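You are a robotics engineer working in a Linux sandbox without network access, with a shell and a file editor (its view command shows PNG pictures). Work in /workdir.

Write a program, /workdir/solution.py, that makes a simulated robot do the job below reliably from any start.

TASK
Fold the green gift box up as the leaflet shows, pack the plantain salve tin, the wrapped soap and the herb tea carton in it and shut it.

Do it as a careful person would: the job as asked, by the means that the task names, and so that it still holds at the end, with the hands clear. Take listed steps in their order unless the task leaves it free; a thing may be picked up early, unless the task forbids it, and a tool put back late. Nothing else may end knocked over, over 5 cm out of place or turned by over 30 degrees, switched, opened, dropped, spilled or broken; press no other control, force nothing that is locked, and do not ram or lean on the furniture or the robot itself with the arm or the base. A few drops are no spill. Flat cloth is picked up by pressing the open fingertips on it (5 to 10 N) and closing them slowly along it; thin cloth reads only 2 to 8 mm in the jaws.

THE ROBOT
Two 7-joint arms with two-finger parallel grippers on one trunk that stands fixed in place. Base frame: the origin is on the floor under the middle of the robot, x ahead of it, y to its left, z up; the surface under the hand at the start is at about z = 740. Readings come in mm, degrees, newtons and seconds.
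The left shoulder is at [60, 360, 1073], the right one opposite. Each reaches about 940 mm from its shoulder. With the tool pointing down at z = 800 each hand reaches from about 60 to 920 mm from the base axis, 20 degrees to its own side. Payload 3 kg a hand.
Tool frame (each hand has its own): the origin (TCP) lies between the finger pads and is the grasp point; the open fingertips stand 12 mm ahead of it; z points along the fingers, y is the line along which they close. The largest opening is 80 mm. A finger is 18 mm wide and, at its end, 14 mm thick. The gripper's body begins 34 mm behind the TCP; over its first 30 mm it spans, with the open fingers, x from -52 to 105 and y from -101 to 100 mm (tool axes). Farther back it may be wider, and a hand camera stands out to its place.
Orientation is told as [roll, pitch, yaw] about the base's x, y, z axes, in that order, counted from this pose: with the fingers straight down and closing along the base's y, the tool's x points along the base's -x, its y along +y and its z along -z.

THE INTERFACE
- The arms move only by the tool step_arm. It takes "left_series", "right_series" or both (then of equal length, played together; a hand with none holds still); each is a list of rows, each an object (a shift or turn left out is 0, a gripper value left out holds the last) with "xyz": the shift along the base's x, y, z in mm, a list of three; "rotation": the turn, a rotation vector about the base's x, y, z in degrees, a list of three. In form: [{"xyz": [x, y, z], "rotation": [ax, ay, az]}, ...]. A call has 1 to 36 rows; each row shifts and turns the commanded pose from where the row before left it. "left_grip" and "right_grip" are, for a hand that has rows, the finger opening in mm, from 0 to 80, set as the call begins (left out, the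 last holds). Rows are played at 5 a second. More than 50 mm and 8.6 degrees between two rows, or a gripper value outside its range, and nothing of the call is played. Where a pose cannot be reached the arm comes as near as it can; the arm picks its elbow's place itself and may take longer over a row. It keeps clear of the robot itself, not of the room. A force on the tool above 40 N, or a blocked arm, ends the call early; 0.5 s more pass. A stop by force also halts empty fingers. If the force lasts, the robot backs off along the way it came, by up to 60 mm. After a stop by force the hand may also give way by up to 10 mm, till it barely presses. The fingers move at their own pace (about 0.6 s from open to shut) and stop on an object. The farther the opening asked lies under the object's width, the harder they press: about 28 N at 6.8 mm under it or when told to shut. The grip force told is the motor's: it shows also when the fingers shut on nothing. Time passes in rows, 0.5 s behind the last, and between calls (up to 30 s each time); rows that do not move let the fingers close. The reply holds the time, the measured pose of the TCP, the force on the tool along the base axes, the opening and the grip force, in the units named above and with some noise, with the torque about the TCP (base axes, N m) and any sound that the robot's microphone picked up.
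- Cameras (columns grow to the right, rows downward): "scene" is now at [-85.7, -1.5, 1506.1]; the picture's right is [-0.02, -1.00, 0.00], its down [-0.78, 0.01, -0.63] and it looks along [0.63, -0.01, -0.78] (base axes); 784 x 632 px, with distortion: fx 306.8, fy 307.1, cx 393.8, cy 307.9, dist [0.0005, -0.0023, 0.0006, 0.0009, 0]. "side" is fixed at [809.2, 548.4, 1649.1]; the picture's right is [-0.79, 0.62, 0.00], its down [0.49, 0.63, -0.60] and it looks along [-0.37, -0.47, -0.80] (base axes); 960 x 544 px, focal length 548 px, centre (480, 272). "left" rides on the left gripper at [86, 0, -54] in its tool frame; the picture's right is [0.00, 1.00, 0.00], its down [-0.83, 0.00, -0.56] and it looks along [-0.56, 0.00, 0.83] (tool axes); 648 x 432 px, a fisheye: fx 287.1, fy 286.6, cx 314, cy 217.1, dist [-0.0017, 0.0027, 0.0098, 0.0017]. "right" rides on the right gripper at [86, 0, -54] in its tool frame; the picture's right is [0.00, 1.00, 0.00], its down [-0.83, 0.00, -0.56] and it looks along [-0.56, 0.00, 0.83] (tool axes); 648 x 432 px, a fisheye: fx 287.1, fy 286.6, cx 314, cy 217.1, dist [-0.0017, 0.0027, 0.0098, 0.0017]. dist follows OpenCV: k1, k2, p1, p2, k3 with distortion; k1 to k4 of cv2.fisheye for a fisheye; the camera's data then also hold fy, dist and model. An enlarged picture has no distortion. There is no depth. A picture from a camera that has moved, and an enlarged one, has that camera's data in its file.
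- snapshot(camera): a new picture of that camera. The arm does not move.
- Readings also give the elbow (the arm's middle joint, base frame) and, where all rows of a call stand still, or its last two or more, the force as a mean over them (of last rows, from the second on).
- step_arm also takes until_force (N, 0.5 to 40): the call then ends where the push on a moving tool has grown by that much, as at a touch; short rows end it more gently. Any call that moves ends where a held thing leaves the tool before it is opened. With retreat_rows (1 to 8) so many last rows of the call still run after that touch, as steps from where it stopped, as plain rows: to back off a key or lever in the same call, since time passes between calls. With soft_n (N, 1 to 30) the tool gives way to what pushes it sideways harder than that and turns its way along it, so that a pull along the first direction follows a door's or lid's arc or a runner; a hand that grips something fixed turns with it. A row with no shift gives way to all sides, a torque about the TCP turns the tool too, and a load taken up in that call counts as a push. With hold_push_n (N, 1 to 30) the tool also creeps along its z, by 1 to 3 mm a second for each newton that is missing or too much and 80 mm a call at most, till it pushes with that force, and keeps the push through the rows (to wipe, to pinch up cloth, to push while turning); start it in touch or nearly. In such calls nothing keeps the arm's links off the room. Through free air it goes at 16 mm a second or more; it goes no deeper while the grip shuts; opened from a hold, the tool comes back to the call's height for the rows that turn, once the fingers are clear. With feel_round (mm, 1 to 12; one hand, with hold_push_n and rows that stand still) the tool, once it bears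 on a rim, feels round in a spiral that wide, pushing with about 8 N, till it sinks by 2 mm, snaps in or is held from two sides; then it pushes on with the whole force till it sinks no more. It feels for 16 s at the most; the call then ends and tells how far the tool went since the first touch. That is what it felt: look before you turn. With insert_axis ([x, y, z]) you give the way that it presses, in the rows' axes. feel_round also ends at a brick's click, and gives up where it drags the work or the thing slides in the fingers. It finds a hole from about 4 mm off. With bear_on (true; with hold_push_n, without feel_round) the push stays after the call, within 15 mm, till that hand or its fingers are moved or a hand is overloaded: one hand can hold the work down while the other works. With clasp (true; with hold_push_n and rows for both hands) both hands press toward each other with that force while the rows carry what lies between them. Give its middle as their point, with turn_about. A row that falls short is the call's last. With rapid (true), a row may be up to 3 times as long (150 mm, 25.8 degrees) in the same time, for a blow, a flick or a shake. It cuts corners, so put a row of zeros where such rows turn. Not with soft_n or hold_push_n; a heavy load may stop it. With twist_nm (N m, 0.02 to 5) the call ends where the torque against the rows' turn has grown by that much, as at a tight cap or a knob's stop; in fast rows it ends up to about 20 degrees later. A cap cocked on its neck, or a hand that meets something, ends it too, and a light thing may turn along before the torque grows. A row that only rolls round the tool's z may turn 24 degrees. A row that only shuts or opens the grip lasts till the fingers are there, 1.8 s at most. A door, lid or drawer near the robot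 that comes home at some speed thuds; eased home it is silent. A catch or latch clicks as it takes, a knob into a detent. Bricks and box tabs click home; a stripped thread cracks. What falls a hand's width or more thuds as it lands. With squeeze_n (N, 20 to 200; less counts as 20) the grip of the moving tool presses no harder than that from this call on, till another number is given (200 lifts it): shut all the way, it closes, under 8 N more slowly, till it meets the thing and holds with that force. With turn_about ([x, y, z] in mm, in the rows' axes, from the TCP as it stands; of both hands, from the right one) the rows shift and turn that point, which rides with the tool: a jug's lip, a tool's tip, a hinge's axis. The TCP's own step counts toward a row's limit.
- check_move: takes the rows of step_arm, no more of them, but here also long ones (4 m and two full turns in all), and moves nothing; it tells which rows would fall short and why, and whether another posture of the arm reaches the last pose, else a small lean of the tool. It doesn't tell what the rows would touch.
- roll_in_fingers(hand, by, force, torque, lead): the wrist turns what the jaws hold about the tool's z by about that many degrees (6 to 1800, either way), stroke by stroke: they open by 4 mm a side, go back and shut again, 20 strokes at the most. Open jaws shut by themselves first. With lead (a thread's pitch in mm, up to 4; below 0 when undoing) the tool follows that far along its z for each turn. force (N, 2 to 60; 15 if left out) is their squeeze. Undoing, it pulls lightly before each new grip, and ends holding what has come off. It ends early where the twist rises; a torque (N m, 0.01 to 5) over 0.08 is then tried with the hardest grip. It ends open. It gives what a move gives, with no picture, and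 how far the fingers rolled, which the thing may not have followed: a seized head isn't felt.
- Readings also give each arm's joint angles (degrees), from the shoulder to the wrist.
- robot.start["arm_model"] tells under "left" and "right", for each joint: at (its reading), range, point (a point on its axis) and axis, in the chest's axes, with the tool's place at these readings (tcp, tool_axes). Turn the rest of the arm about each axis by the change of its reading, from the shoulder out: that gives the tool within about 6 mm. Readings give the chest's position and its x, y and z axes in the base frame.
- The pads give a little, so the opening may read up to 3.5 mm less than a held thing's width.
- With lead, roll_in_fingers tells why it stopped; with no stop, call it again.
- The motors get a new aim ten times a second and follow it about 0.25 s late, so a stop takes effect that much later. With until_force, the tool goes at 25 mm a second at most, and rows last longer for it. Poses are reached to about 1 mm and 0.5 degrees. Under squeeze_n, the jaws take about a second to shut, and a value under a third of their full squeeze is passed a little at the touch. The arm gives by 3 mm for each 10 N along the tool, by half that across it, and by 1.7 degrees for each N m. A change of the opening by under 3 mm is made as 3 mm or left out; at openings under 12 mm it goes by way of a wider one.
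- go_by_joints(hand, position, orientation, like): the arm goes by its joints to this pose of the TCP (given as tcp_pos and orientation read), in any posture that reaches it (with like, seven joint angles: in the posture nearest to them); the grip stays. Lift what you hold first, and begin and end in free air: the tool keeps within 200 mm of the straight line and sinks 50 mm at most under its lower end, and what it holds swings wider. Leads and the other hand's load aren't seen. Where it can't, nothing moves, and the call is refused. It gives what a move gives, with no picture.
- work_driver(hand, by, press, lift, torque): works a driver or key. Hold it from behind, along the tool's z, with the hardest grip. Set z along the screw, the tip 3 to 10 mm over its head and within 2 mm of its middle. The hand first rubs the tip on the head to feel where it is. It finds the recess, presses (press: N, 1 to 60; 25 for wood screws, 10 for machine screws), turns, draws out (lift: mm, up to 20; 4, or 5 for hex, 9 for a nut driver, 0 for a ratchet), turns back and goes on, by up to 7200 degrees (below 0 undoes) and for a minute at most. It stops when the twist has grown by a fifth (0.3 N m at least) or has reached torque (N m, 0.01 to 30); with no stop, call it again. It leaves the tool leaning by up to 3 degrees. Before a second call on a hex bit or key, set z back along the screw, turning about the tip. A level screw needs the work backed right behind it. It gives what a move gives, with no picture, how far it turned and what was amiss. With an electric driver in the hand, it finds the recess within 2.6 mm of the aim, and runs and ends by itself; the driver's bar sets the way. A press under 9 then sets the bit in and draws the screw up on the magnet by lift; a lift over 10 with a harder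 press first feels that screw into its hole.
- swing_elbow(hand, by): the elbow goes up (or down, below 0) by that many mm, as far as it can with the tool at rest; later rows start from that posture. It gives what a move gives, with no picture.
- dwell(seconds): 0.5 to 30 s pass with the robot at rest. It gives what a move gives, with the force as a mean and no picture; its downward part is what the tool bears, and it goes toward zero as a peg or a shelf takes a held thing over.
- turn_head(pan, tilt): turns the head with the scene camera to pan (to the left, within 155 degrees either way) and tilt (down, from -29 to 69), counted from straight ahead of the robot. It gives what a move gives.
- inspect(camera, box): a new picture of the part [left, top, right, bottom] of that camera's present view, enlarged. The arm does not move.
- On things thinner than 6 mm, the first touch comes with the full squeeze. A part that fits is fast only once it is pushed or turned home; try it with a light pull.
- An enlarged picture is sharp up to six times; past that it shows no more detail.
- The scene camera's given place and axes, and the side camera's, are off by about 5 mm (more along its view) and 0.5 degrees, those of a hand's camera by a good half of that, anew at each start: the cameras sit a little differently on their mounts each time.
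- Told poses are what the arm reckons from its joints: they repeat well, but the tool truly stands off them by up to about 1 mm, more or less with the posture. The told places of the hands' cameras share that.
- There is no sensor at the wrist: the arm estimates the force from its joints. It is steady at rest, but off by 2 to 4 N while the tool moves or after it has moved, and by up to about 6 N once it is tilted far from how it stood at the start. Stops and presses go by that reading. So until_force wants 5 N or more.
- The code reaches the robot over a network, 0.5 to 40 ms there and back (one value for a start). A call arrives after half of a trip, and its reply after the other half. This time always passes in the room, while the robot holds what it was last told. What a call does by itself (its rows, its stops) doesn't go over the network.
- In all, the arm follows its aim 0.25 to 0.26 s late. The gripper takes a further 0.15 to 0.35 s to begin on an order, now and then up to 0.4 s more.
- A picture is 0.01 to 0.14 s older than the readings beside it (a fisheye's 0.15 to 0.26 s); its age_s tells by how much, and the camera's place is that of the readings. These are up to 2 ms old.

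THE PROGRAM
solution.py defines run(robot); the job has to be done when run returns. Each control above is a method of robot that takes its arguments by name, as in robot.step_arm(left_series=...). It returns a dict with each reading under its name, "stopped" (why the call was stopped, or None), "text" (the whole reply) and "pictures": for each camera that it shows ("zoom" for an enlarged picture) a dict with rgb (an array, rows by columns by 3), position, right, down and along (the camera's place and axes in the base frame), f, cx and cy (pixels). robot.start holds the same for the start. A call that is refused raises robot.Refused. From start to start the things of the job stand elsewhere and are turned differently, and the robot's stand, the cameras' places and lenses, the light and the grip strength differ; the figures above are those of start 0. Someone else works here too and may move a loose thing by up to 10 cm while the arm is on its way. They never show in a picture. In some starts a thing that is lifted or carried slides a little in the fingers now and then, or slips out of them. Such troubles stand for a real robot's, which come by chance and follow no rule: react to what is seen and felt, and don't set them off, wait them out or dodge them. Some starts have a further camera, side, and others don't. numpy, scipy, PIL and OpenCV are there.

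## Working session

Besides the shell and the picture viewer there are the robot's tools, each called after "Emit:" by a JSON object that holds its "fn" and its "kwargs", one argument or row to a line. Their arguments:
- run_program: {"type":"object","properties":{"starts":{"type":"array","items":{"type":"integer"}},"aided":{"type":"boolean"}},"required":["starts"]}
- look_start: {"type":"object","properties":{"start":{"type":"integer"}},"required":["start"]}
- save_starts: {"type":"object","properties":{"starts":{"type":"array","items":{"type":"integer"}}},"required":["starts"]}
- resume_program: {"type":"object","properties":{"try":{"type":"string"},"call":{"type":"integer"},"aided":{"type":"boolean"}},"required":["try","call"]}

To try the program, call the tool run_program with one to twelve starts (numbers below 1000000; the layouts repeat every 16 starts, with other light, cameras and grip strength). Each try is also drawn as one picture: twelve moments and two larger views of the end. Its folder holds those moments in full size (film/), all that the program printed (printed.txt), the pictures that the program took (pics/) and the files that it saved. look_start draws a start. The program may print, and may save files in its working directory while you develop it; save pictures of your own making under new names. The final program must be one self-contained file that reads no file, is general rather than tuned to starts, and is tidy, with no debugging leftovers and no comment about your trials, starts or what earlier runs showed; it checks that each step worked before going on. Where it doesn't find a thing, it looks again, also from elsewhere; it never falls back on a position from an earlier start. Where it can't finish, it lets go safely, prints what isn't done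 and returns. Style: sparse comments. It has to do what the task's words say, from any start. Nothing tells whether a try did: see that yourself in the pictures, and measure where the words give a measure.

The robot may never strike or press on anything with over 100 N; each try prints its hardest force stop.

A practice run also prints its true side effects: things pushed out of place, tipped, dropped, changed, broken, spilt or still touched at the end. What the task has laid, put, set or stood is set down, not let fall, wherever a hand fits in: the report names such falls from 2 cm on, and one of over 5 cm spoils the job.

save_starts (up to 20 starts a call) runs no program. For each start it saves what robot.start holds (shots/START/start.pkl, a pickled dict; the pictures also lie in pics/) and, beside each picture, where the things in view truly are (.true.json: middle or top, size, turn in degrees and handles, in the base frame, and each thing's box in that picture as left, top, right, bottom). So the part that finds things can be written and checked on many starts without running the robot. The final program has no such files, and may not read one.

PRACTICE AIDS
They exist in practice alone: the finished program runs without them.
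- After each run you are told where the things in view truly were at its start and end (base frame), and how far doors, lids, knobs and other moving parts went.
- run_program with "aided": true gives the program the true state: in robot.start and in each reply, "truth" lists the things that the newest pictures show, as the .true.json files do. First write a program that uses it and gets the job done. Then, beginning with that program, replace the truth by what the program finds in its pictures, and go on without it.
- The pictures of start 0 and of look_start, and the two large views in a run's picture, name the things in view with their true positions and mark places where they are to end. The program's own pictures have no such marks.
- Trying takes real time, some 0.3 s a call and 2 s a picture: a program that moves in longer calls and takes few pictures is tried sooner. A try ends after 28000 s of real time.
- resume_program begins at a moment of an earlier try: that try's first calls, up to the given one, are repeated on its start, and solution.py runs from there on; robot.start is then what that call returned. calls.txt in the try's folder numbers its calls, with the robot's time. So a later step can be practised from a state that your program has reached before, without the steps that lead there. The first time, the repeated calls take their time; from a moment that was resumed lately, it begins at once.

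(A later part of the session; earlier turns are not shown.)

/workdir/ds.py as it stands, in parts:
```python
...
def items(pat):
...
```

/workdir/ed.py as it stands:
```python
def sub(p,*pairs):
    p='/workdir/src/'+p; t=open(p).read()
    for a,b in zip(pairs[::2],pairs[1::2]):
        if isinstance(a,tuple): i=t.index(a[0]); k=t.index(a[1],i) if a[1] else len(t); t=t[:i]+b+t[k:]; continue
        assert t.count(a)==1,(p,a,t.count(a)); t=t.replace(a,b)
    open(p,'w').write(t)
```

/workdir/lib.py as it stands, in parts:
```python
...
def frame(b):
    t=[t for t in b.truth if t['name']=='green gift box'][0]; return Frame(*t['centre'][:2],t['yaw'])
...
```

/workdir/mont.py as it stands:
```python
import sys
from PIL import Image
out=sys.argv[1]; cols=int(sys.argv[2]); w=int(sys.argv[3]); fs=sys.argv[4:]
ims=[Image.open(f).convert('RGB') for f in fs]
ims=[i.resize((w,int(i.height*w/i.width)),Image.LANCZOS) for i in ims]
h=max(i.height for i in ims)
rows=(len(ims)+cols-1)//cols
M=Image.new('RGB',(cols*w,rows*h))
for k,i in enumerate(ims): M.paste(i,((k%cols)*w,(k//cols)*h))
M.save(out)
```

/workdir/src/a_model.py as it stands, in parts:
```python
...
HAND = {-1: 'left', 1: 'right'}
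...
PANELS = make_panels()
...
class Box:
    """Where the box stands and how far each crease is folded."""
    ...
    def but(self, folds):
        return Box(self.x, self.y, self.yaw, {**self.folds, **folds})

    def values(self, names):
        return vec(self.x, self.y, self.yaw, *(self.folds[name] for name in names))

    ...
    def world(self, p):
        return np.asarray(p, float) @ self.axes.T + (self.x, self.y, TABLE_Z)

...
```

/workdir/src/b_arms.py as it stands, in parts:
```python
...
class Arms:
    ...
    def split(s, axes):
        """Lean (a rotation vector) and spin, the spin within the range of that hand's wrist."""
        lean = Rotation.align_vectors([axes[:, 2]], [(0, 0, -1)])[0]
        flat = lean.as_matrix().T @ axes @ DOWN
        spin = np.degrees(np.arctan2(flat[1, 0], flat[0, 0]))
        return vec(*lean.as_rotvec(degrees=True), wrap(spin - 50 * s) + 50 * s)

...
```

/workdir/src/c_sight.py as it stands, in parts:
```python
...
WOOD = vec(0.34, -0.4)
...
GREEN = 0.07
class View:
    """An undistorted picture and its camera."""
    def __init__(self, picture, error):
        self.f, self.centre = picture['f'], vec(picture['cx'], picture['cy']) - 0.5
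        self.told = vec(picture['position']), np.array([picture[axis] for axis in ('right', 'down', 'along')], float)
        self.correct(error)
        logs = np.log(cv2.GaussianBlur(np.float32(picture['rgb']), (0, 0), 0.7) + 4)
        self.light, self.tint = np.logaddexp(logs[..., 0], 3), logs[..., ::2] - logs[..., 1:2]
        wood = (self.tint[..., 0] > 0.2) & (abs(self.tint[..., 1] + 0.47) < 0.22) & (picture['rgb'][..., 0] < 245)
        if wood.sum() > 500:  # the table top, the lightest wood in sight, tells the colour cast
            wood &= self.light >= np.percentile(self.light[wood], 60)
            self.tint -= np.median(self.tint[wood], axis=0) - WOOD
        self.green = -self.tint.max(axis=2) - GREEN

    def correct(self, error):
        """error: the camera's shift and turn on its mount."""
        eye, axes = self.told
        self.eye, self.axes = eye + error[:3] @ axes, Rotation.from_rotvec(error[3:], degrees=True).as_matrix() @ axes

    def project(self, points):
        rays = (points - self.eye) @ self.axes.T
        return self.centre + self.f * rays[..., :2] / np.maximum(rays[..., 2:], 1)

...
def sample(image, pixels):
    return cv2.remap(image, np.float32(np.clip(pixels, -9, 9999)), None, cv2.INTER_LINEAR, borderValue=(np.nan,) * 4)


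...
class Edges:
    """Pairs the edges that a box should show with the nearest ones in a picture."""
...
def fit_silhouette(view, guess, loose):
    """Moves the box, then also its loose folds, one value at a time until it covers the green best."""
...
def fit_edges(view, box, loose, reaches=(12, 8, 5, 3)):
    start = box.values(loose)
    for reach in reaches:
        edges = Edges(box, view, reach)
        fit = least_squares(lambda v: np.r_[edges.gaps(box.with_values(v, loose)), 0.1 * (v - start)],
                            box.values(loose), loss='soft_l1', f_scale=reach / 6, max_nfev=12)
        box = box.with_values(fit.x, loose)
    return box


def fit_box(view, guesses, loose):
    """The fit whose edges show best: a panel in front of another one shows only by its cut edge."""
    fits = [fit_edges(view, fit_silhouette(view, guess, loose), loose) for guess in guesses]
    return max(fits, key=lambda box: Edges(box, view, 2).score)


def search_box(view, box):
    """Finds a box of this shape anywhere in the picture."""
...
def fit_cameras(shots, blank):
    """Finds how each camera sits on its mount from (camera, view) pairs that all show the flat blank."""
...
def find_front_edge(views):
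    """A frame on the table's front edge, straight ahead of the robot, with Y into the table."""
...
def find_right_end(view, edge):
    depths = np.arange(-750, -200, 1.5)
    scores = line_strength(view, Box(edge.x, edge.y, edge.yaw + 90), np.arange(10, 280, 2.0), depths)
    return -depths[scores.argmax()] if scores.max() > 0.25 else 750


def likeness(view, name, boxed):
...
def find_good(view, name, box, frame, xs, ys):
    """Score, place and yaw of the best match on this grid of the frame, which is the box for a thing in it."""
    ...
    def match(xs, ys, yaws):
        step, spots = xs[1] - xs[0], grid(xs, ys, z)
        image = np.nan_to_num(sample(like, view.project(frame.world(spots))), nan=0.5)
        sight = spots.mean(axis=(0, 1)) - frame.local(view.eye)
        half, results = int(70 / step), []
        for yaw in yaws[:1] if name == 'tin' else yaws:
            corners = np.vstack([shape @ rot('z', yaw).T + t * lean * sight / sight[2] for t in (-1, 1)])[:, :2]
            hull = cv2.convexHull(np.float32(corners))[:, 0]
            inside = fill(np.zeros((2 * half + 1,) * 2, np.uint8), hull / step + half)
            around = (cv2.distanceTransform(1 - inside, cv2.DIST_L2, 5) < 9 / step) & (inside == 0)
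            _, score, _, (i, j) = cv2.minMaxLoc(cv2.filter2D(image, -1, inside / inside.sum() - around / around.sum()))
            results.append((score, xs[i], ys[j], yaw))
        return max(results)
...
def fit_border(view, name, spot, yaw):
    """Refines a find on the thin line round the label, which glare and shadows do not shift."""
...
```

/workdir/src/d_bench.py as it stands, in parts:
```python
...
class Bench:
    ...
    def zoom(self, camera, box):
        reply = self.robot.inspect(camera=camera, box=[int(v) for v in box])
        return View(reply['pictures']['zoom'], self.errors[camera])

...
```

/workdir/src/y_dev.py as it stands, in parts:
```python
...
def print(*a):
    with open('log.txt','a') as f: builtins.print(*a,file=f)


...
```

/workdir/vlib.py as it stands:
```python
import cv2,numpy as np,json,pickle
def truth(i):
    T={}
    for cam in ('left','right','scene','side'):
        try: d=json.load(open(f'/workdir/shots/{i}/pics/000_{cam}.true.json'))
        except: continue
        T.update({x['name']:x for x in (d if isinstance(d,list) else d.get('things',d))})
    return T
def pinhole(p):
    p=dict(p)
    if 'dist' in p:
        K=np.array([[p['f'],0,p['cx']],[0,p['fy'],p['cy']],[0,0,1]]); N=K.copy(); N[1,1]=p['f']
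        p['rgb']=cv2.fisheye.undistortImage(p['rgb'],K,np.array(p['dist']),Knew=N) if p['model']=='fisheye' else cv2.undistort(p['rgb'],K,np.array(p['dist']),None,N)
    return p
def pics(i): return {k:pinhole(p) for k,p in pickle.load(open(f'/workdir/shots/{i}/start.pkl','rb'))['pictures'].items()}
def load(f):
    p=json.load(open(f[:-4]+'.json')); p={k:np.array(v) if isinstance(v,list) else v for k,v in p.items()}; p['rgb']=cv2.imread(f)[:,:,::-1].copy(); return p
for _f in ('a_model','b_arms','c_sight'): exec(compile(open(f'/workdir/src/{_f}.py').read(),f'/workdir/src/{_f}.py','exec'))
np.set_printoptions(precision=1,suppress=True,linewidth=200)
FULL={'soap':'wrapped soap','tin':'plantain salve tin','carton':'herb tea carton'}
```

View /workdir/v/m.png

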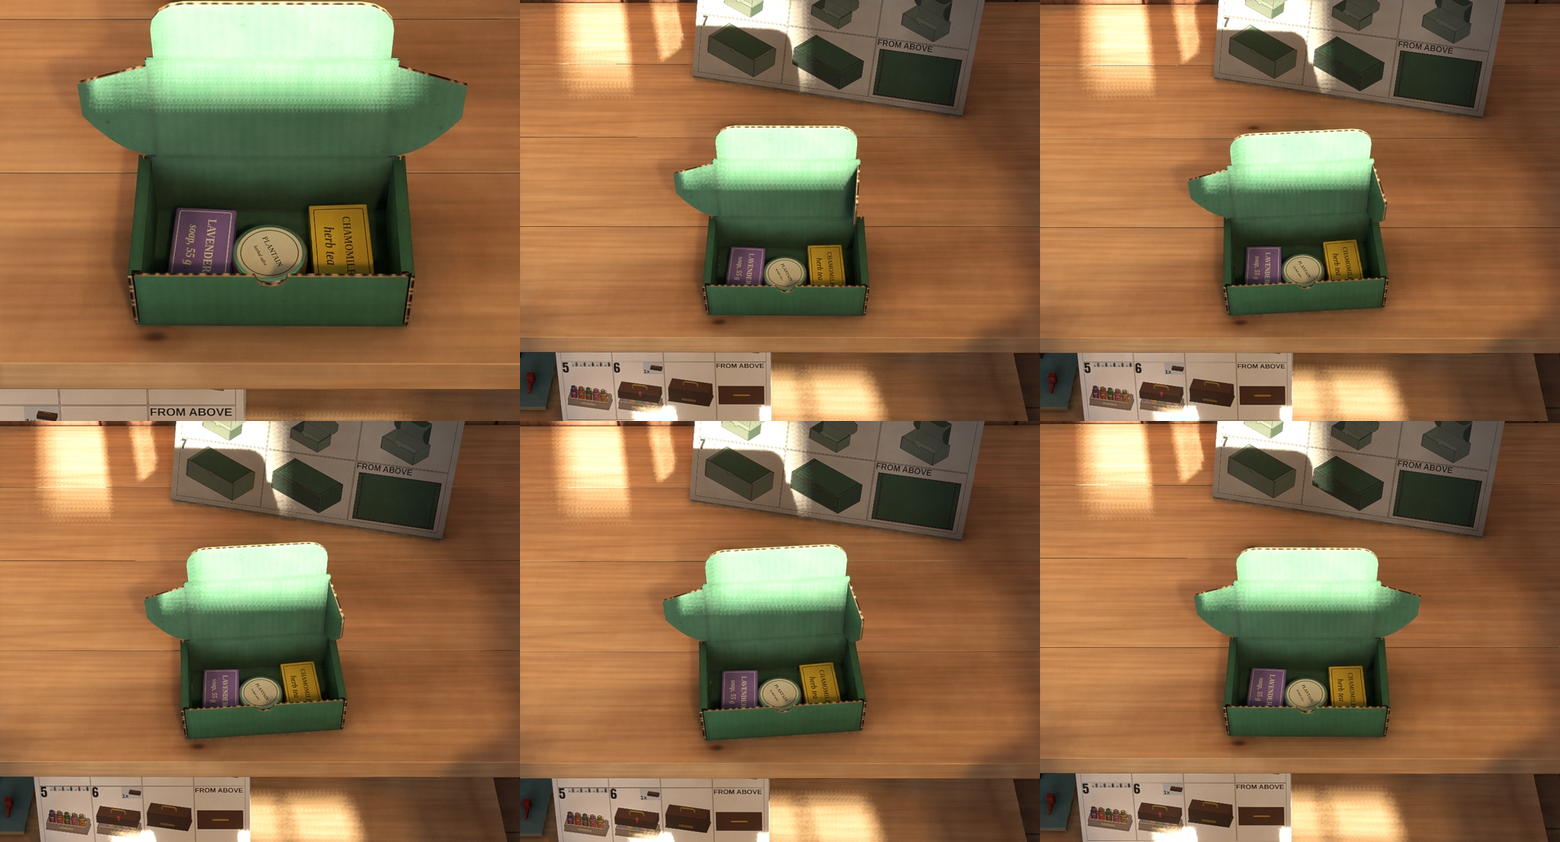

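```bash
cd /workdir && cat > rec.py <<'E'
from vlib import *
import glob
def survey(run):
    fs=sorted(glob.glob(f'/workdir/runs/{run}/pics/*_zoom.png'),key=lambda f:int(f.split('/')[-1].split('_')[0]))
    V=[View(load(f),np.zeros(6)) for f in fs[:7]]
    box=fit_silhouette(V[0],search_box(V[0],Box(600,0,-90)),[])
    shots=list(zip(['scene','left','right','left','right'],V[1:6]))
    box,errors=fit_cameras(shots,box)
    edge=find_front_edge(V[4:6]); V[6].correct(errors['scene'])
    end=find_right_end(V[6],edge)
    return box,errors,edge,end,fs
E
cat > t10.py <<'E'
from rec import *
box,errors,edge,end,fs=survey('086_start51')
print(box.x,box.y,box.yaw,edge.x,edge.yaw,end)
pickle.dump((errors,(edge.x,edge.y,edge.yaw),end),open('v/s51.pkl','wb'))
def tray(*a): return Box(*a).but({n: 90 for n in PANELS if n not in ('floor', 'lid', 'tuck') and n[0] != 'wing'})
P='runs/086_start51/pics/'
v=View(load(P+'562_zoom.png'),errors['scene'])
b=fit_box(v,[tray(527,3,-90)],['lid']); print(b.values(['lid']),Edges(b,v,2.5).share)
loose=['lid',('wing',1)]
out=[]
for n in (594,615,636,658):
    v=View(load(P+f'{n}_zoom.png'),errors['scene'])
    G=[b.but(f) for f in ({('wing',1):93},{('wing',1):(93+b.folds['wing',1])/2},{})]
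    for g in G:
        s=fit_silhouette(v,g,loose); e=fit_edges(v,s,loose); print('   ',s.values(loose),e.values(loose),Edges(e,v,2).score)
    b=fit_box(v,G,loose); print(n,b.values(loose),Edges(b,v,2.5).share)
    out.append(np.uint8(v.green>0)*255)
cv2.imwrite('v/m.png',np.hstack(out[:2]))
E
python3 t10.py
```

```text
644.3850664198843 36.6667675484366 160.5989696957615 434.5165450586027 -90.5 502.5
[519.5  -2.3 -90.6   2.2] 0.8634259259259259
    [522.5  -0.3 -90.6  18.2  93. ] [519.5  -1.1 -90.4  17.3 -89.1] 202
    [522.5  -0.3 -90.6  18.2  92.5] [519.5  -1.1 -90.4  17.3 -89.1] 202
    [521.5  -1.3 -90.6  18.2  -2. ] [519.5  -1.3 -90.6  17.3  -2. ] 152
594 [519.5  -1.1 -90.4  17.3 -89.1] 0.7819383259911894
    [528.5   1.9 -87.4  20.3  82. ] [525.8   2.7 -86.5  19.9  81.7] 187
    [527.5   3.9 -86.4  20.3   4.9] [525.8   2.6 -86.6  19.9   3. ] 175
    [528.5   2.9 -88.4  19.3 -90.1] [525.8   2.9 -86.6  19.9 -91.5] 142
615 [525.8   2.7 -86.5  19.9  81.7] 0.7984084880636605
    [529.8   2.7 -88.5  16.9  81. ] [527.2   2.9 -85.9  17.7  82.3] 189
    [529.8   2.7 -88.5  16.9  81.3] [527.2   2.9 -85.8  17.7  82.3] 191
    [529.8   2.7 -88.5  16.9  81.7] [527.2   2.9 -85.8  17.7  82.3] 191
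636 [527.2   2.9 -85.8  17.7  82.3] 0.8010610079575596
    [529.2   2.9 -89.8  17.7  85. ] [527.2   3.  -85.8  18.2  82.6] 189
    [529.2   2.9 -89.8  17.7  79.6] [527.2   3.  -85.8  18.2  82.5] 189
    [529.2   2.9 -89.8  17.7  80.3] [527.2   3.  -85.8  18.2  82.5] 189
658 [527.2   3.  -85.8  18.2  82.6] 0.7984084880636605
```

View /workdir/v/m.png

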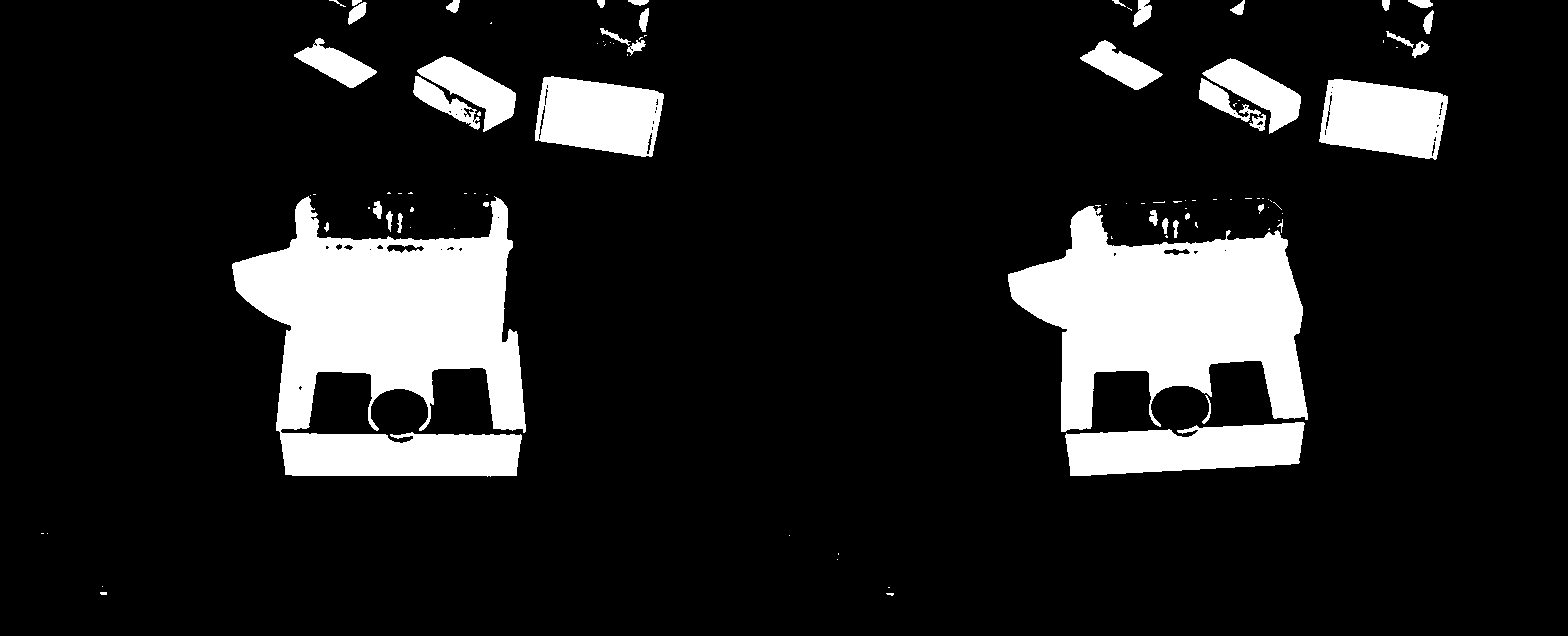

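```bash
cd /workdir && cat > t10.py <<'E'
from rec import *
P='runs/086_start51/pics/'
p=load(P+'594_zoom.png'); v=View(p,np.zeros(6))
for y in range(190,290,10): print(y,p['rgb'][y,350],p['rgb'][y,450],v.tint[y,450].round(2).tolist())
print('wood',p['rgb'][40,140],p['rgb'][20,160],p['rgb'][580,500],p['rgb'][400,100],'leaflet',p['rgb'][20,370])
import collections
# how often is card overexposed, over all runs
res=[]
for d in sorted(glob.glob('runs/08[356]_*')+glob.glob('runs/07*')):
    fs=sorted(glob.glob(d+'/pics/*_zoom.png'))[::7]
    worst=(0,0,'')
    for f in fs:
        im=cv2.imread(f)[::2,::2].astype(int)
        n=((im[...,1]>247)&(im[...,2]<im[...,1]-6)).sum(); w=(im.min(axis=2)>247).sum()
        worst=max(worst,(n,w,f))
    res.append(worst)
for r in sorted(res)[::-1][:14]: print(r)
E
python3 t10.py
```

```text
190 [247 221 170] [240 212 157] [0.09000000357627869, -0.23999999463558197]
200 [229 254 224] [234 255 228] [-0.12999999523162842, -0.029999999329447746]
210 [231 255 227] [236 255 230] [-0.11999999731779099, -0.019999999552965164]
220 [225 254 222] [226 255 222] [-0.1599999964237213, -0.05000000074505806]
230 [232 254 225] [219 254 219] [-0.1899999976158142, -0.05999999865889549]
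240 [218 255 210] [213 255 209] [-0.2199999988079071, -0.11999999731779099]
250 [220 255 218] [217 252 213] [-0.1899999976158142, -0.07999999821186066]
260 [184 251 184] [200 254 196] [-0.2800000011920929, -0.18000000715255737]
270 [164 225 163] [161 223 160] [-0.3700000047683716, -0.25]
280 [108 155 108] [117 168 119] [-0.4099999964237213, -0.27000001072883606]
wood [254 254 201] [238 165 100] [255 221 155] [185 127  79] leaflet [255 255 255]
(np.int64(5160), np.int64(23), 'runs/072_start2/pics/287_zoom.png')
(np.int64(3430), np.int64(1164), 'runs/086_start51/pics/562_zoom.png')
(np.int64(2833), np.int64(8553), 'runs/083_start38/pics/423_zoom.png')
(np.int64(2103), np.int64(461), 'runs/079_start31/pics/234_zoom.png')
(np.int64(641), np.int64(1881), 'runs/079_start27/pics/134_zoom.png')
(np.int64(495), np.int64(2207), 'runs/079_start21/pics/664_zoom.png')
(np.int64(422), np.int64(0), 'runs/083_start43/pics/484_zoom.png')
(np.int64(268), np.int64(515), 'runs/086_start56/pics/007_zoom.png')
(np.int64(194), np.int64(1301), 'runs/083_start35/pics/669_zoom.png')
(np.int64(72), np.int64(393), 'runs/079_start30/pics/007_zoom.png')
(np.int64(69), np.int64(64), 'runs/085_start39/pics/291_zoom.png')
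(np.int64(65), np.int64(29), 'runs/086_start53/pics/007_zoom.png')
(np.int64(38), np.int64(755), 'runs/077_start12/pics/616_zoom.png')
(np.int64(25), np.int64(1029), 'runs/086_start54/pics/095_zoom.png')
```

```bash
cd /workdir && cat t8.py; echo ------; cat ds.py; echo -----; nproc; ls runs/*/look000.pkl runs/*/look007.pkl 2>/dev/null | wc -l; cat runs/086_start53/printed.txt | cut -c1-160 | uniq -c; cat runs/086_start62/printed.txt | uniq -c
```

```text
import sys,glob
from vlib import *
r=sys.argv[1]; name=sys.argv[2]; z=sorted(glob.glob(f'runs/{r}/pics/*zoom.png')); d=pickle.load(open(sorted(glob.glob(f'runs/{r}/look*.pkl'))[0],'rb')); out=[]
for n in sys.argv[3:]:
    p=load(z[int(n)]); v=View(p,np.zeros(6)); L=likeness(v,name,False)
    im=np.vstack([p['rgb'][:,:,::-1],np.uint8(np.dstack([L*255]*3))]); out.append(cv2.resize(im,(int(im.shape[1]*900/im.shape[0]),900)))
cv2.imwrite('v/a.png',np.hstack(out))
------
"""dataset of goods views with truth from logs"""
import re,glob,pickle
from vlib import *
def items(pat):
    for d in sorted(glob.glob(f'/workdir/runs/{pat}')):
        z=sorted(glob.glob(d+'/pics/*zoom.png'),key=lambda f:int(f.split('/')[-1].split('_')[0])); looks=[pickle.load(open(f,'rb')) for f in sorted(glob.glob(d+'/look*.pkl'))]
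        for l in open(d+'/log.txt'):
            m=re.match(r'  #(\d+) (\w+) (\w+) ([\d.]+) \[([^\]]*)\] \[([^\]]*)\] (-?\d+)',l)
            if not m: continue
            n=int(m[1]); spot=np.array(m[5].split(),float); err=np.array(m[6].split(),float)
            lk=max((k for k in looks if k['n']<=n),key=lambda k:k['n'],default=looks[0])
            yield dict(run=d.split('/')[-1],n=n,cam=m[2],name=m[3],score=float(m[4]),true=spot-err,err=err,dyaw=int(m[7]),png=z[n],look=lk)
-----
2
61
      1 set_aside: a move was cut short: stopped in row 6 (left hand): the held thing left the tool; the commanded pose is now the measured one
     13 set_aside: a move was cut short: stopped in row 4 (left hand): the force on the tool changed by as much as was asked; the commanded pose now lies on the row's l
      1 front_wall: the blank does not get to the edge of the table
     16 set_aside: a move was cut short: stopped in row 4 (left hand): the force on the tool changed by as much as was asked; the commanded pose now lies on the row's l
      1 front_wall: the blank does not get to the edge of the table
      3 set_aside: a move was cut short: stopped in row 4 (left hand): the force on the tool changed by as much as was asked; the commanded pose now lies on the row's l
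      1 The box is folded, packed and shut.
     13 set_aside: the tin is not where it was
      1 front_wall: the blank does not get to the edge of the table
      1 stow: the tin is not in the fingers
      1 The box is folded, packed and shut.
```

```bash
cd /workdir && ls runs/086_start53/pics | grep zoom.png | head -40 | tr '\n' ' '; echo; ls runs/086_start62/pics | grep zoom.png | head -60 | tr '\n' ' '
```

```text
007_zoom.png 008_zoom.png 010_zoom.png 011_zoom.png 014_zoom.png 015_zoom.png 016_zoom.png 021_zoom.png 022_zoom.png 023_zoom.png 024_zoom.png 025_zoom.png 029_zoom.png 045_zoom.png 046_zoom.png 047_zoom.png 048_zoom.png 049_zoom.png 053_zoom.png 069_zoom.png 070_zoom.png 071_zoom.png 072_zoom.png 073_zoom.png 076_zoom.png 093_zoom.png 094_zoom.png 095_zoom.png 096_zoom.png 097_zoom.png 1000_zoom.png 1017_zoom.png 1018_zoom.png 1019_zoom.png 101_zoom.png 1020_zoom.png 1021_zoom.png 1022_zoom.png 1025_zoom.png 1043_zoom.png 
006_zoom.png 007_zoom.png 009_zoom.png 010_zoom.png 013_zoom.png 014_zoom.png 015_zoom.png 020_zoom.png 021_zoom.png 022_zoom.png 023_zoom.png 024_zoom.png 028_zoom.png 044_zoom.png 045_zoom.png 046_zoom.png 047_zoom.png 048_zoom.png 052_zoom.png 068_zoom.png 069_zoom.png 070_zoom.png 071_zoom.png 072_zoom.png 076_zoom.png 078_zoom.png 080_zoom.png 090_zoom.png 091_zoom.png 092_zoom.png 094_zoom.png 095_zoom.png 098_zoom.png 101_zoom.png 103_zoom.png 113_zoom.png 114_zoom.png 115_zoom.png 116_zoom.png 117_zoom.png 121_zoom.png 123_zoom.png 125_zoom.png 135_zoom.png 136_zoom.png 137_zoom.png 138_zoom.png 139_zoom.png 143_zoom.png 145_zoom.png 147_zoom.png 149_zoom.png 159_zoom.png 160_zoom.png 161_zoom.png 162_zoom.png 163_zoom.png 166_zoom.png 168_zoom.png 171_zoom.png 
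```

```bash
cd /workdir && P=runs/086_start53/pics && Q=runs/086_start62/pics && python3 mont.py v/m.png 4 400 $P/022_zoom.png $P/029_zoom.png $P/046_zoom.png $P/053_zoom.png $P/070_zoom.png $P/076_zoom.png $P/094_zoom.png $P/101_zoom.png $Q/022_zoom.png $Q/070_zoom.png $Q/076_zoom.png $Q/078_zoom.png $Q/080_zoom.png $Q/094_zoom.png $Q/101_zoom.png $Q/103_zoom.png
```

```text
(no output)
```

View /workdir/v/m.png

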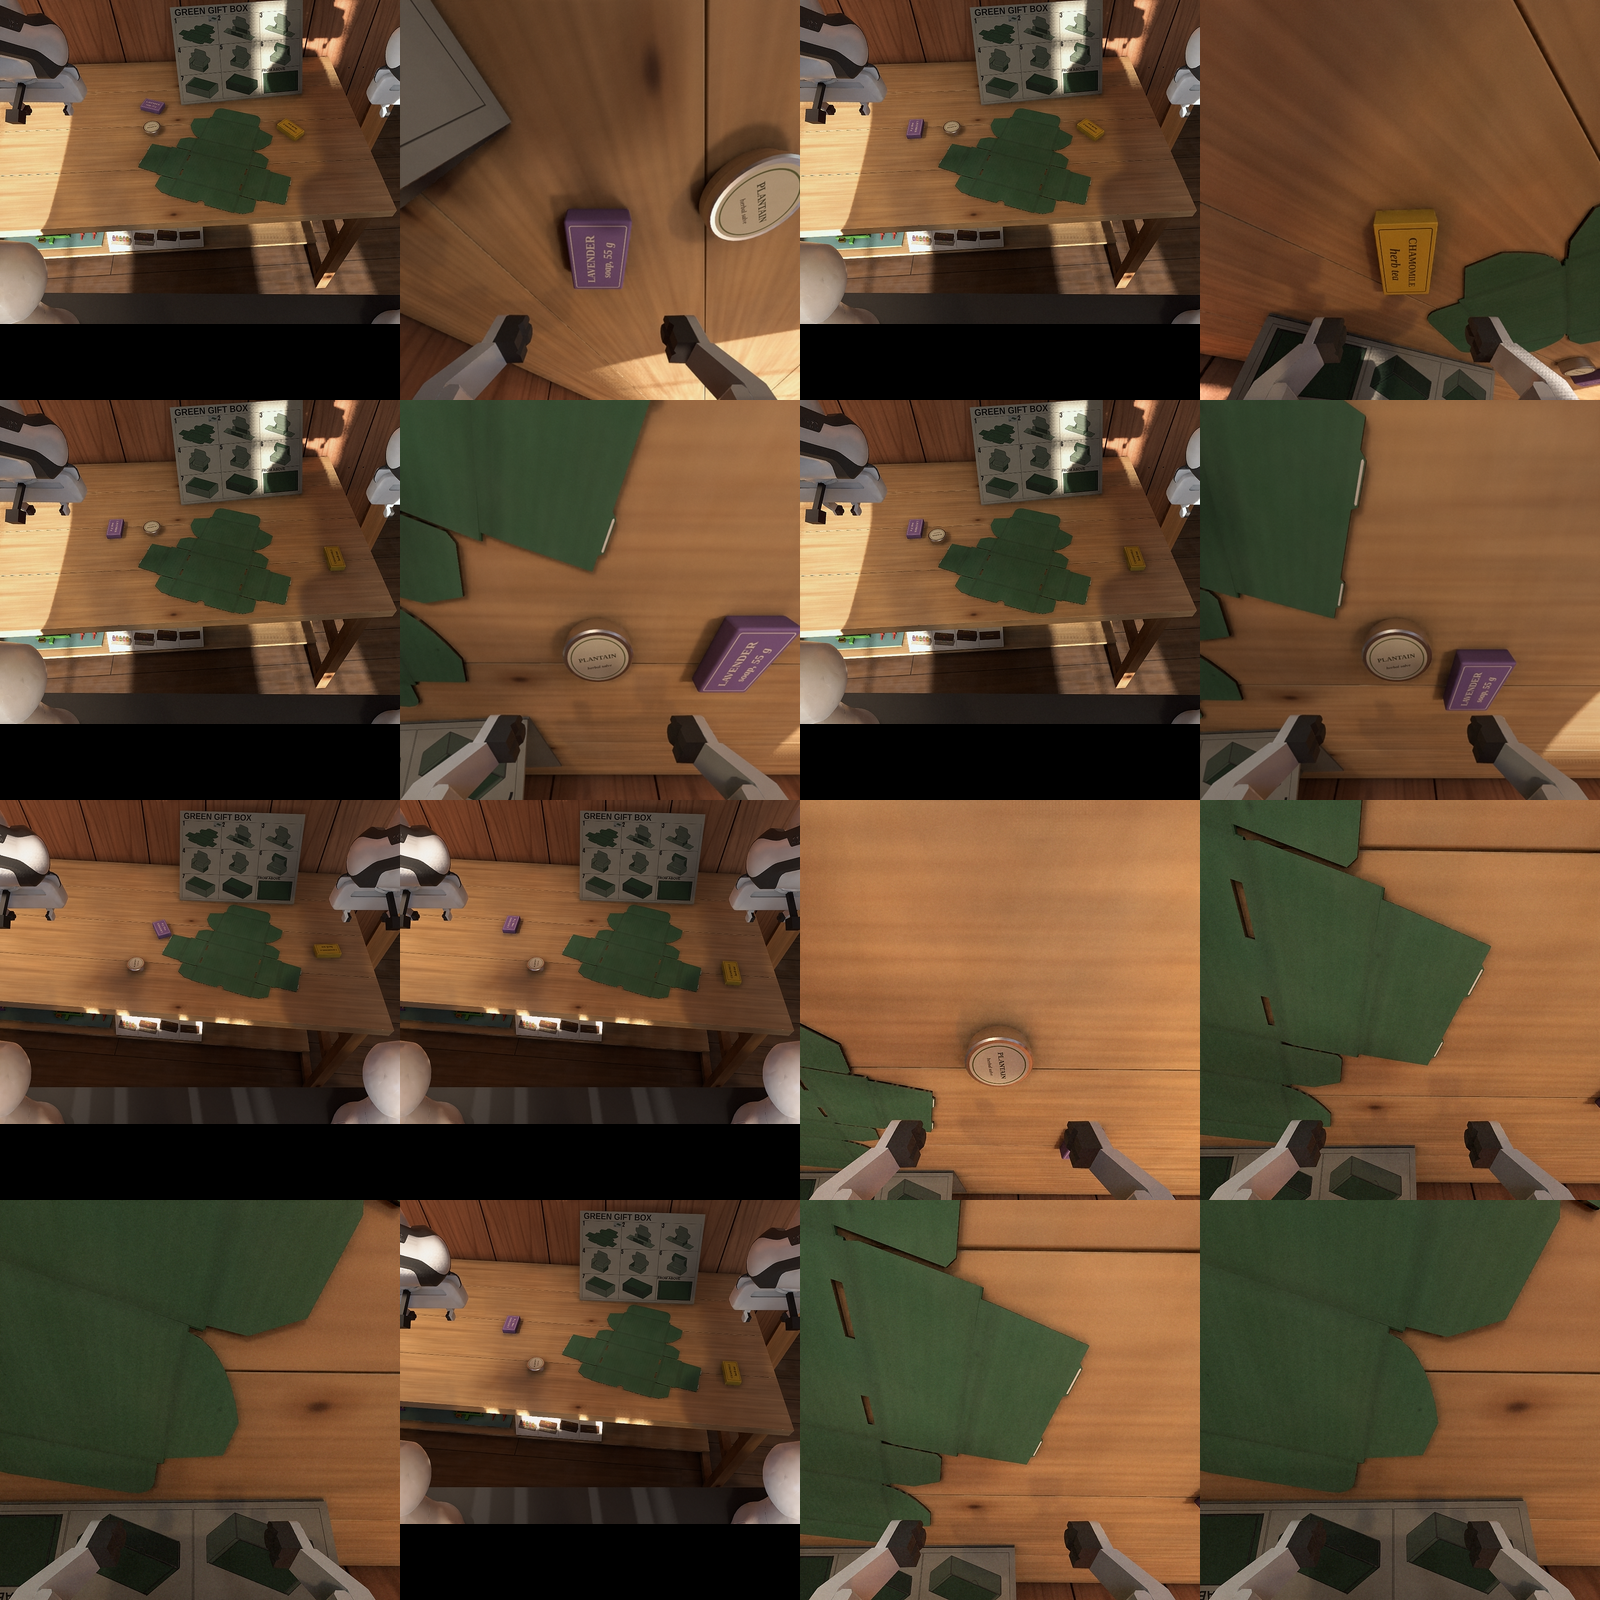

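```bash
cd /workdir && cat > t10.py <<'E'
from rec import *
box,errors,edge,end,fs=survey('086_start62')
P='runs/086_start62/pics/'
xs, ys = np.arange(-650, end, 3.0), np.arange(0, 520, 3.0)
out=[]
for n,c in (('072','scene'),('076','left'),('092','scene'),('095','scene'),('098','left')):
    p=load(P+n+'_zoom.png'); v=View(p,errors[c])
    s,spot,yaw=find_good(v,'tin',box,edge,xs,ys)
    if n=='072': true=spot
    print(n,round(s,2),spot,fit_border(v,'tin',spot,0)[0],fit_border(v,'tin',true,0)[:2], v.tint[tuple(v.project(true+(12,0,18))[::-1].astype(int))]*100-WOOD*100)
    L=likeness(v,'tin',False)
    im=np.vstack([p['rgb'][:,:,::-1],np.uint8(np.dstack([L*255]*3))]); out.append(cv2.resize(im,(int(im.shape[1]*800/im.shape[0]),800)))
cv2.imwrite('v/m.png',np.hstack([out[0],out[1],out[4]]))
E
python3 t10.py
```

```text
072 0.66 [520.8 190.4 740. ] 0.1983921229839325 (0.1983921229839325, array([524.3, 191.5, 740. ])) [-19.6  24.7]
076 0.62 [521.  191.8 740. ] 0.9235238432884216 (0.9273449778556824, array([524.3, 192.2, 740. ])) [-10.9  19.4]
092 0.66 [520.1 190.5 740. ] 0.19624806940555573 (0.19678115844726562, array([524.3, 191.5, 740. ])) [-19.6  24.5]
095 0.66 [520.1 190.5 740. ] 0.20019926130771637 (0.20160040259361267, array([524.3, 191.5, 740. ])) [-19.2  25. ]
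098 0.62 [521. 192. 740.] 0.9423570036888123 (0.9568278193473816, array([524.3, 192.2, 740. ])) [-9.6 20.3]
```

View /workdir/v/m.png

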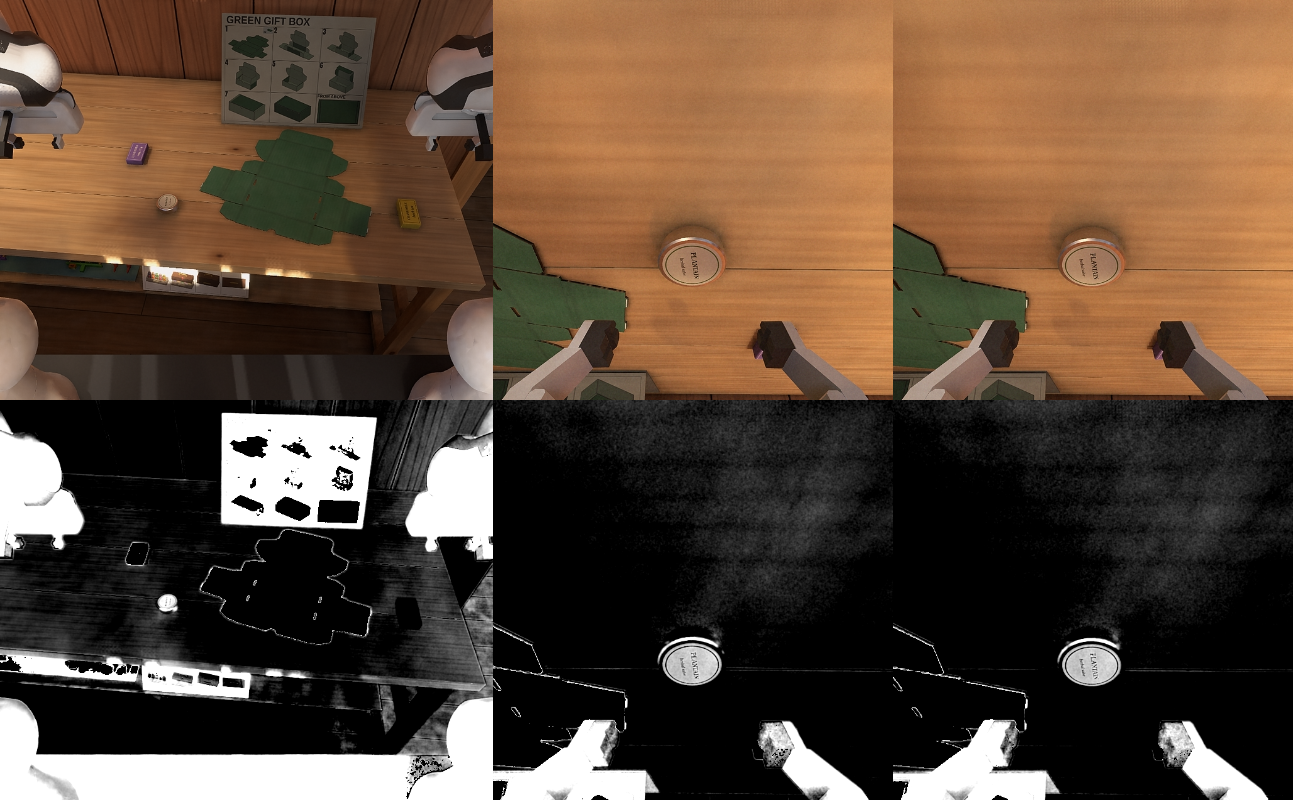

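```bash
cd /workdir && cat > t10.py <<'E'
from rec import *
box,errors,edge,end,fs=survey('086_start62')
v=View(load('runs/086_start62/pics/076_zoom.png'),errors['left']); near=np.arange(-130,130,2.)
print(find_good(v,'tin',box,Box(520.8,190.4,edge.yaw),near,near), v.tint.shape)
E
python3 t10.py
python3 - <<'E'
from ed import sub
sub('c_sight.py',
"""        logs = np.log(cv2.GaussianBlur(np.float32(picture['rgb']), (0, 0), 0.7) + 4)
""","""        rgb = cv2.GaussianBlur(np.float32(picture['rgb']), (0, 0), 0.7)
        logs = np.log(rgb + 4)
""",
"(picture['rgb'][..., 0] < 245)","(rgb[..., 0] < 245)",
"""        self.green = -self.tint.max(axis=2) - GREEN
""","""        sunlit = np.minimum(rgb[..., 1] - 246, rgb[..., 1] - rgb[..., ::2].max(axis=2) - 5) / 100
        self.green = np.maximum(-self.tint.max(axis=2) - GREEN, np.where(sunlit > 0, sunlit, -np.inf))
""",
"""                            box.values(loose), loss='soft_l1', f_scale=reach / 6, max_nfev=12)
""","""                            box.values(loose), bounds=(start - 25, start + 25), loss='soft_l1', f_scale=reach / 6,
                            max_nfev=12)
""",
"image = np.nan_to_num(sample(like, view.project(frame.world(spots))), nan=0.5)","image = np.nan_to_num(sample(like, view.project(frame.world(spots))) - 0.5)",
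"""            _, score, _, (i, j) = cv2.minMaxLoc(cv2.filter2D(image, -1, inside / inside.sum() - around / around.sum()))
""","""            contrast = inside / inside.sum() - around / around.sum()
            _, score, _, (i, j) = cv2.minMaxLoc(cv2.filter2D(image, -1, contrast, borderType=cv2.BORDER_CONSTANT))
""")
E
python3 t10.py
cat > t11.py <<'E'
"""refit all dev looks with the present and the kept code"""
import sys,glob,pickle,numpy as np
import vlib
from vlib import load
old={}
for f in ('a_model','b_arms','c_sight'): exec(open(f'/workdir/keep/src_086/{f}.py').read(),old)
NAMES = {'front wall': 'front', 'back wall': 'back', 'lid': 'lid', 'tuck flap': 'tuck'}
for _s, _h in vlib.HAND.items():
    NAMES.update({f'{_h} front ear': ('front ear', _s), f'{_h} back ear': ('back ear', _s), f'{_h} lid wing': ('wing', _s), f'{_h} outer wall': ('outer', _s), f'{_h} wall top': ('top', _s), f'{_h} inner wall': ('inner', _s)})
N=0
for pat in sys.argv[1:]:
  for d in sorted(glob.glob('runs/'+pat)):
    z=sorted(glob.glob(d+'/pics/*zoom.png'),key=lambda f:int(f.split('/')[-1].split('_')[0]))
    for f in sorted(glob.glob(d+'/look*.pkl')):
        L=pickle.load(open(f,'rb')); p=load(z[L['n']])
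        if p['rgb'].shape[1]!=784 or not L['guesses']: continue
        R=[]
        for m in (old,vars(vlib)):
            v=m['View'](p,L['errors']['scene']); b=m['Box'](*L['prior'])
            b=m['fit_box'](v,[b.but(g) for g in (*L['guesses'],{})],L['loose']); R.append((b.values(L['loose']),m['Edges'](b,v,2.5).share))
        T={NAMES[n[15:]]:x['now'] for n,x in L['truth'].items() if 'now' in x}; N+=1
        df=abs(R[0][0]-R[1][0])
        if df.max()>1.5: print(d[5:],L['n'],[(n,round(a),round(b),T.get(n)) for n,a,b in zip(['x','y','yaw']+L['loose'],R[0][0],R[1][0]) if abs(a-b)>1.5],round(R[0][1],2),round(R[1][1],2),flush=True)
print(N)
E
(timeout 560 python3 t11.py '085*' 072_start2 > v/o1.txt 2>&1 &) ; timeout 560 python3 t11.py '083*' 079_start31 079_start27 079_start21; sleep 5; cat v/o1.txt
```

```text
(0.46816131472587585, array([642.6,  61.5, 740. ]), np.float64(-124.5)) (648, 648, 2)
(0.6203745007514954, array([520.9, 191.7, 740. ]), np.float64(-124.5)) (648, 648, 2)
083_start38 72 [(('back ear', -1), 83, 75, 89.5)] 0.95 0.96
083_start40 43 [(('front ear', -1), 9, -15, -1.2), (('front ear', 1), 10, -13, -2.8), ('front', 184, 122, None)] 0.76 0.73
083_start47 112 [('tuck', 60, 64, None)] 0.8 0.81
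079_start21 118 [(('wing', -1), 96, 116, 96.3)] 0.94 0.94
126
085_start40 108 [('lid', 7, 3, None), ('tuck', 169, 48, None), (('wing', -1), 2, 98, 97.9)] 0.85 0.87
112
```

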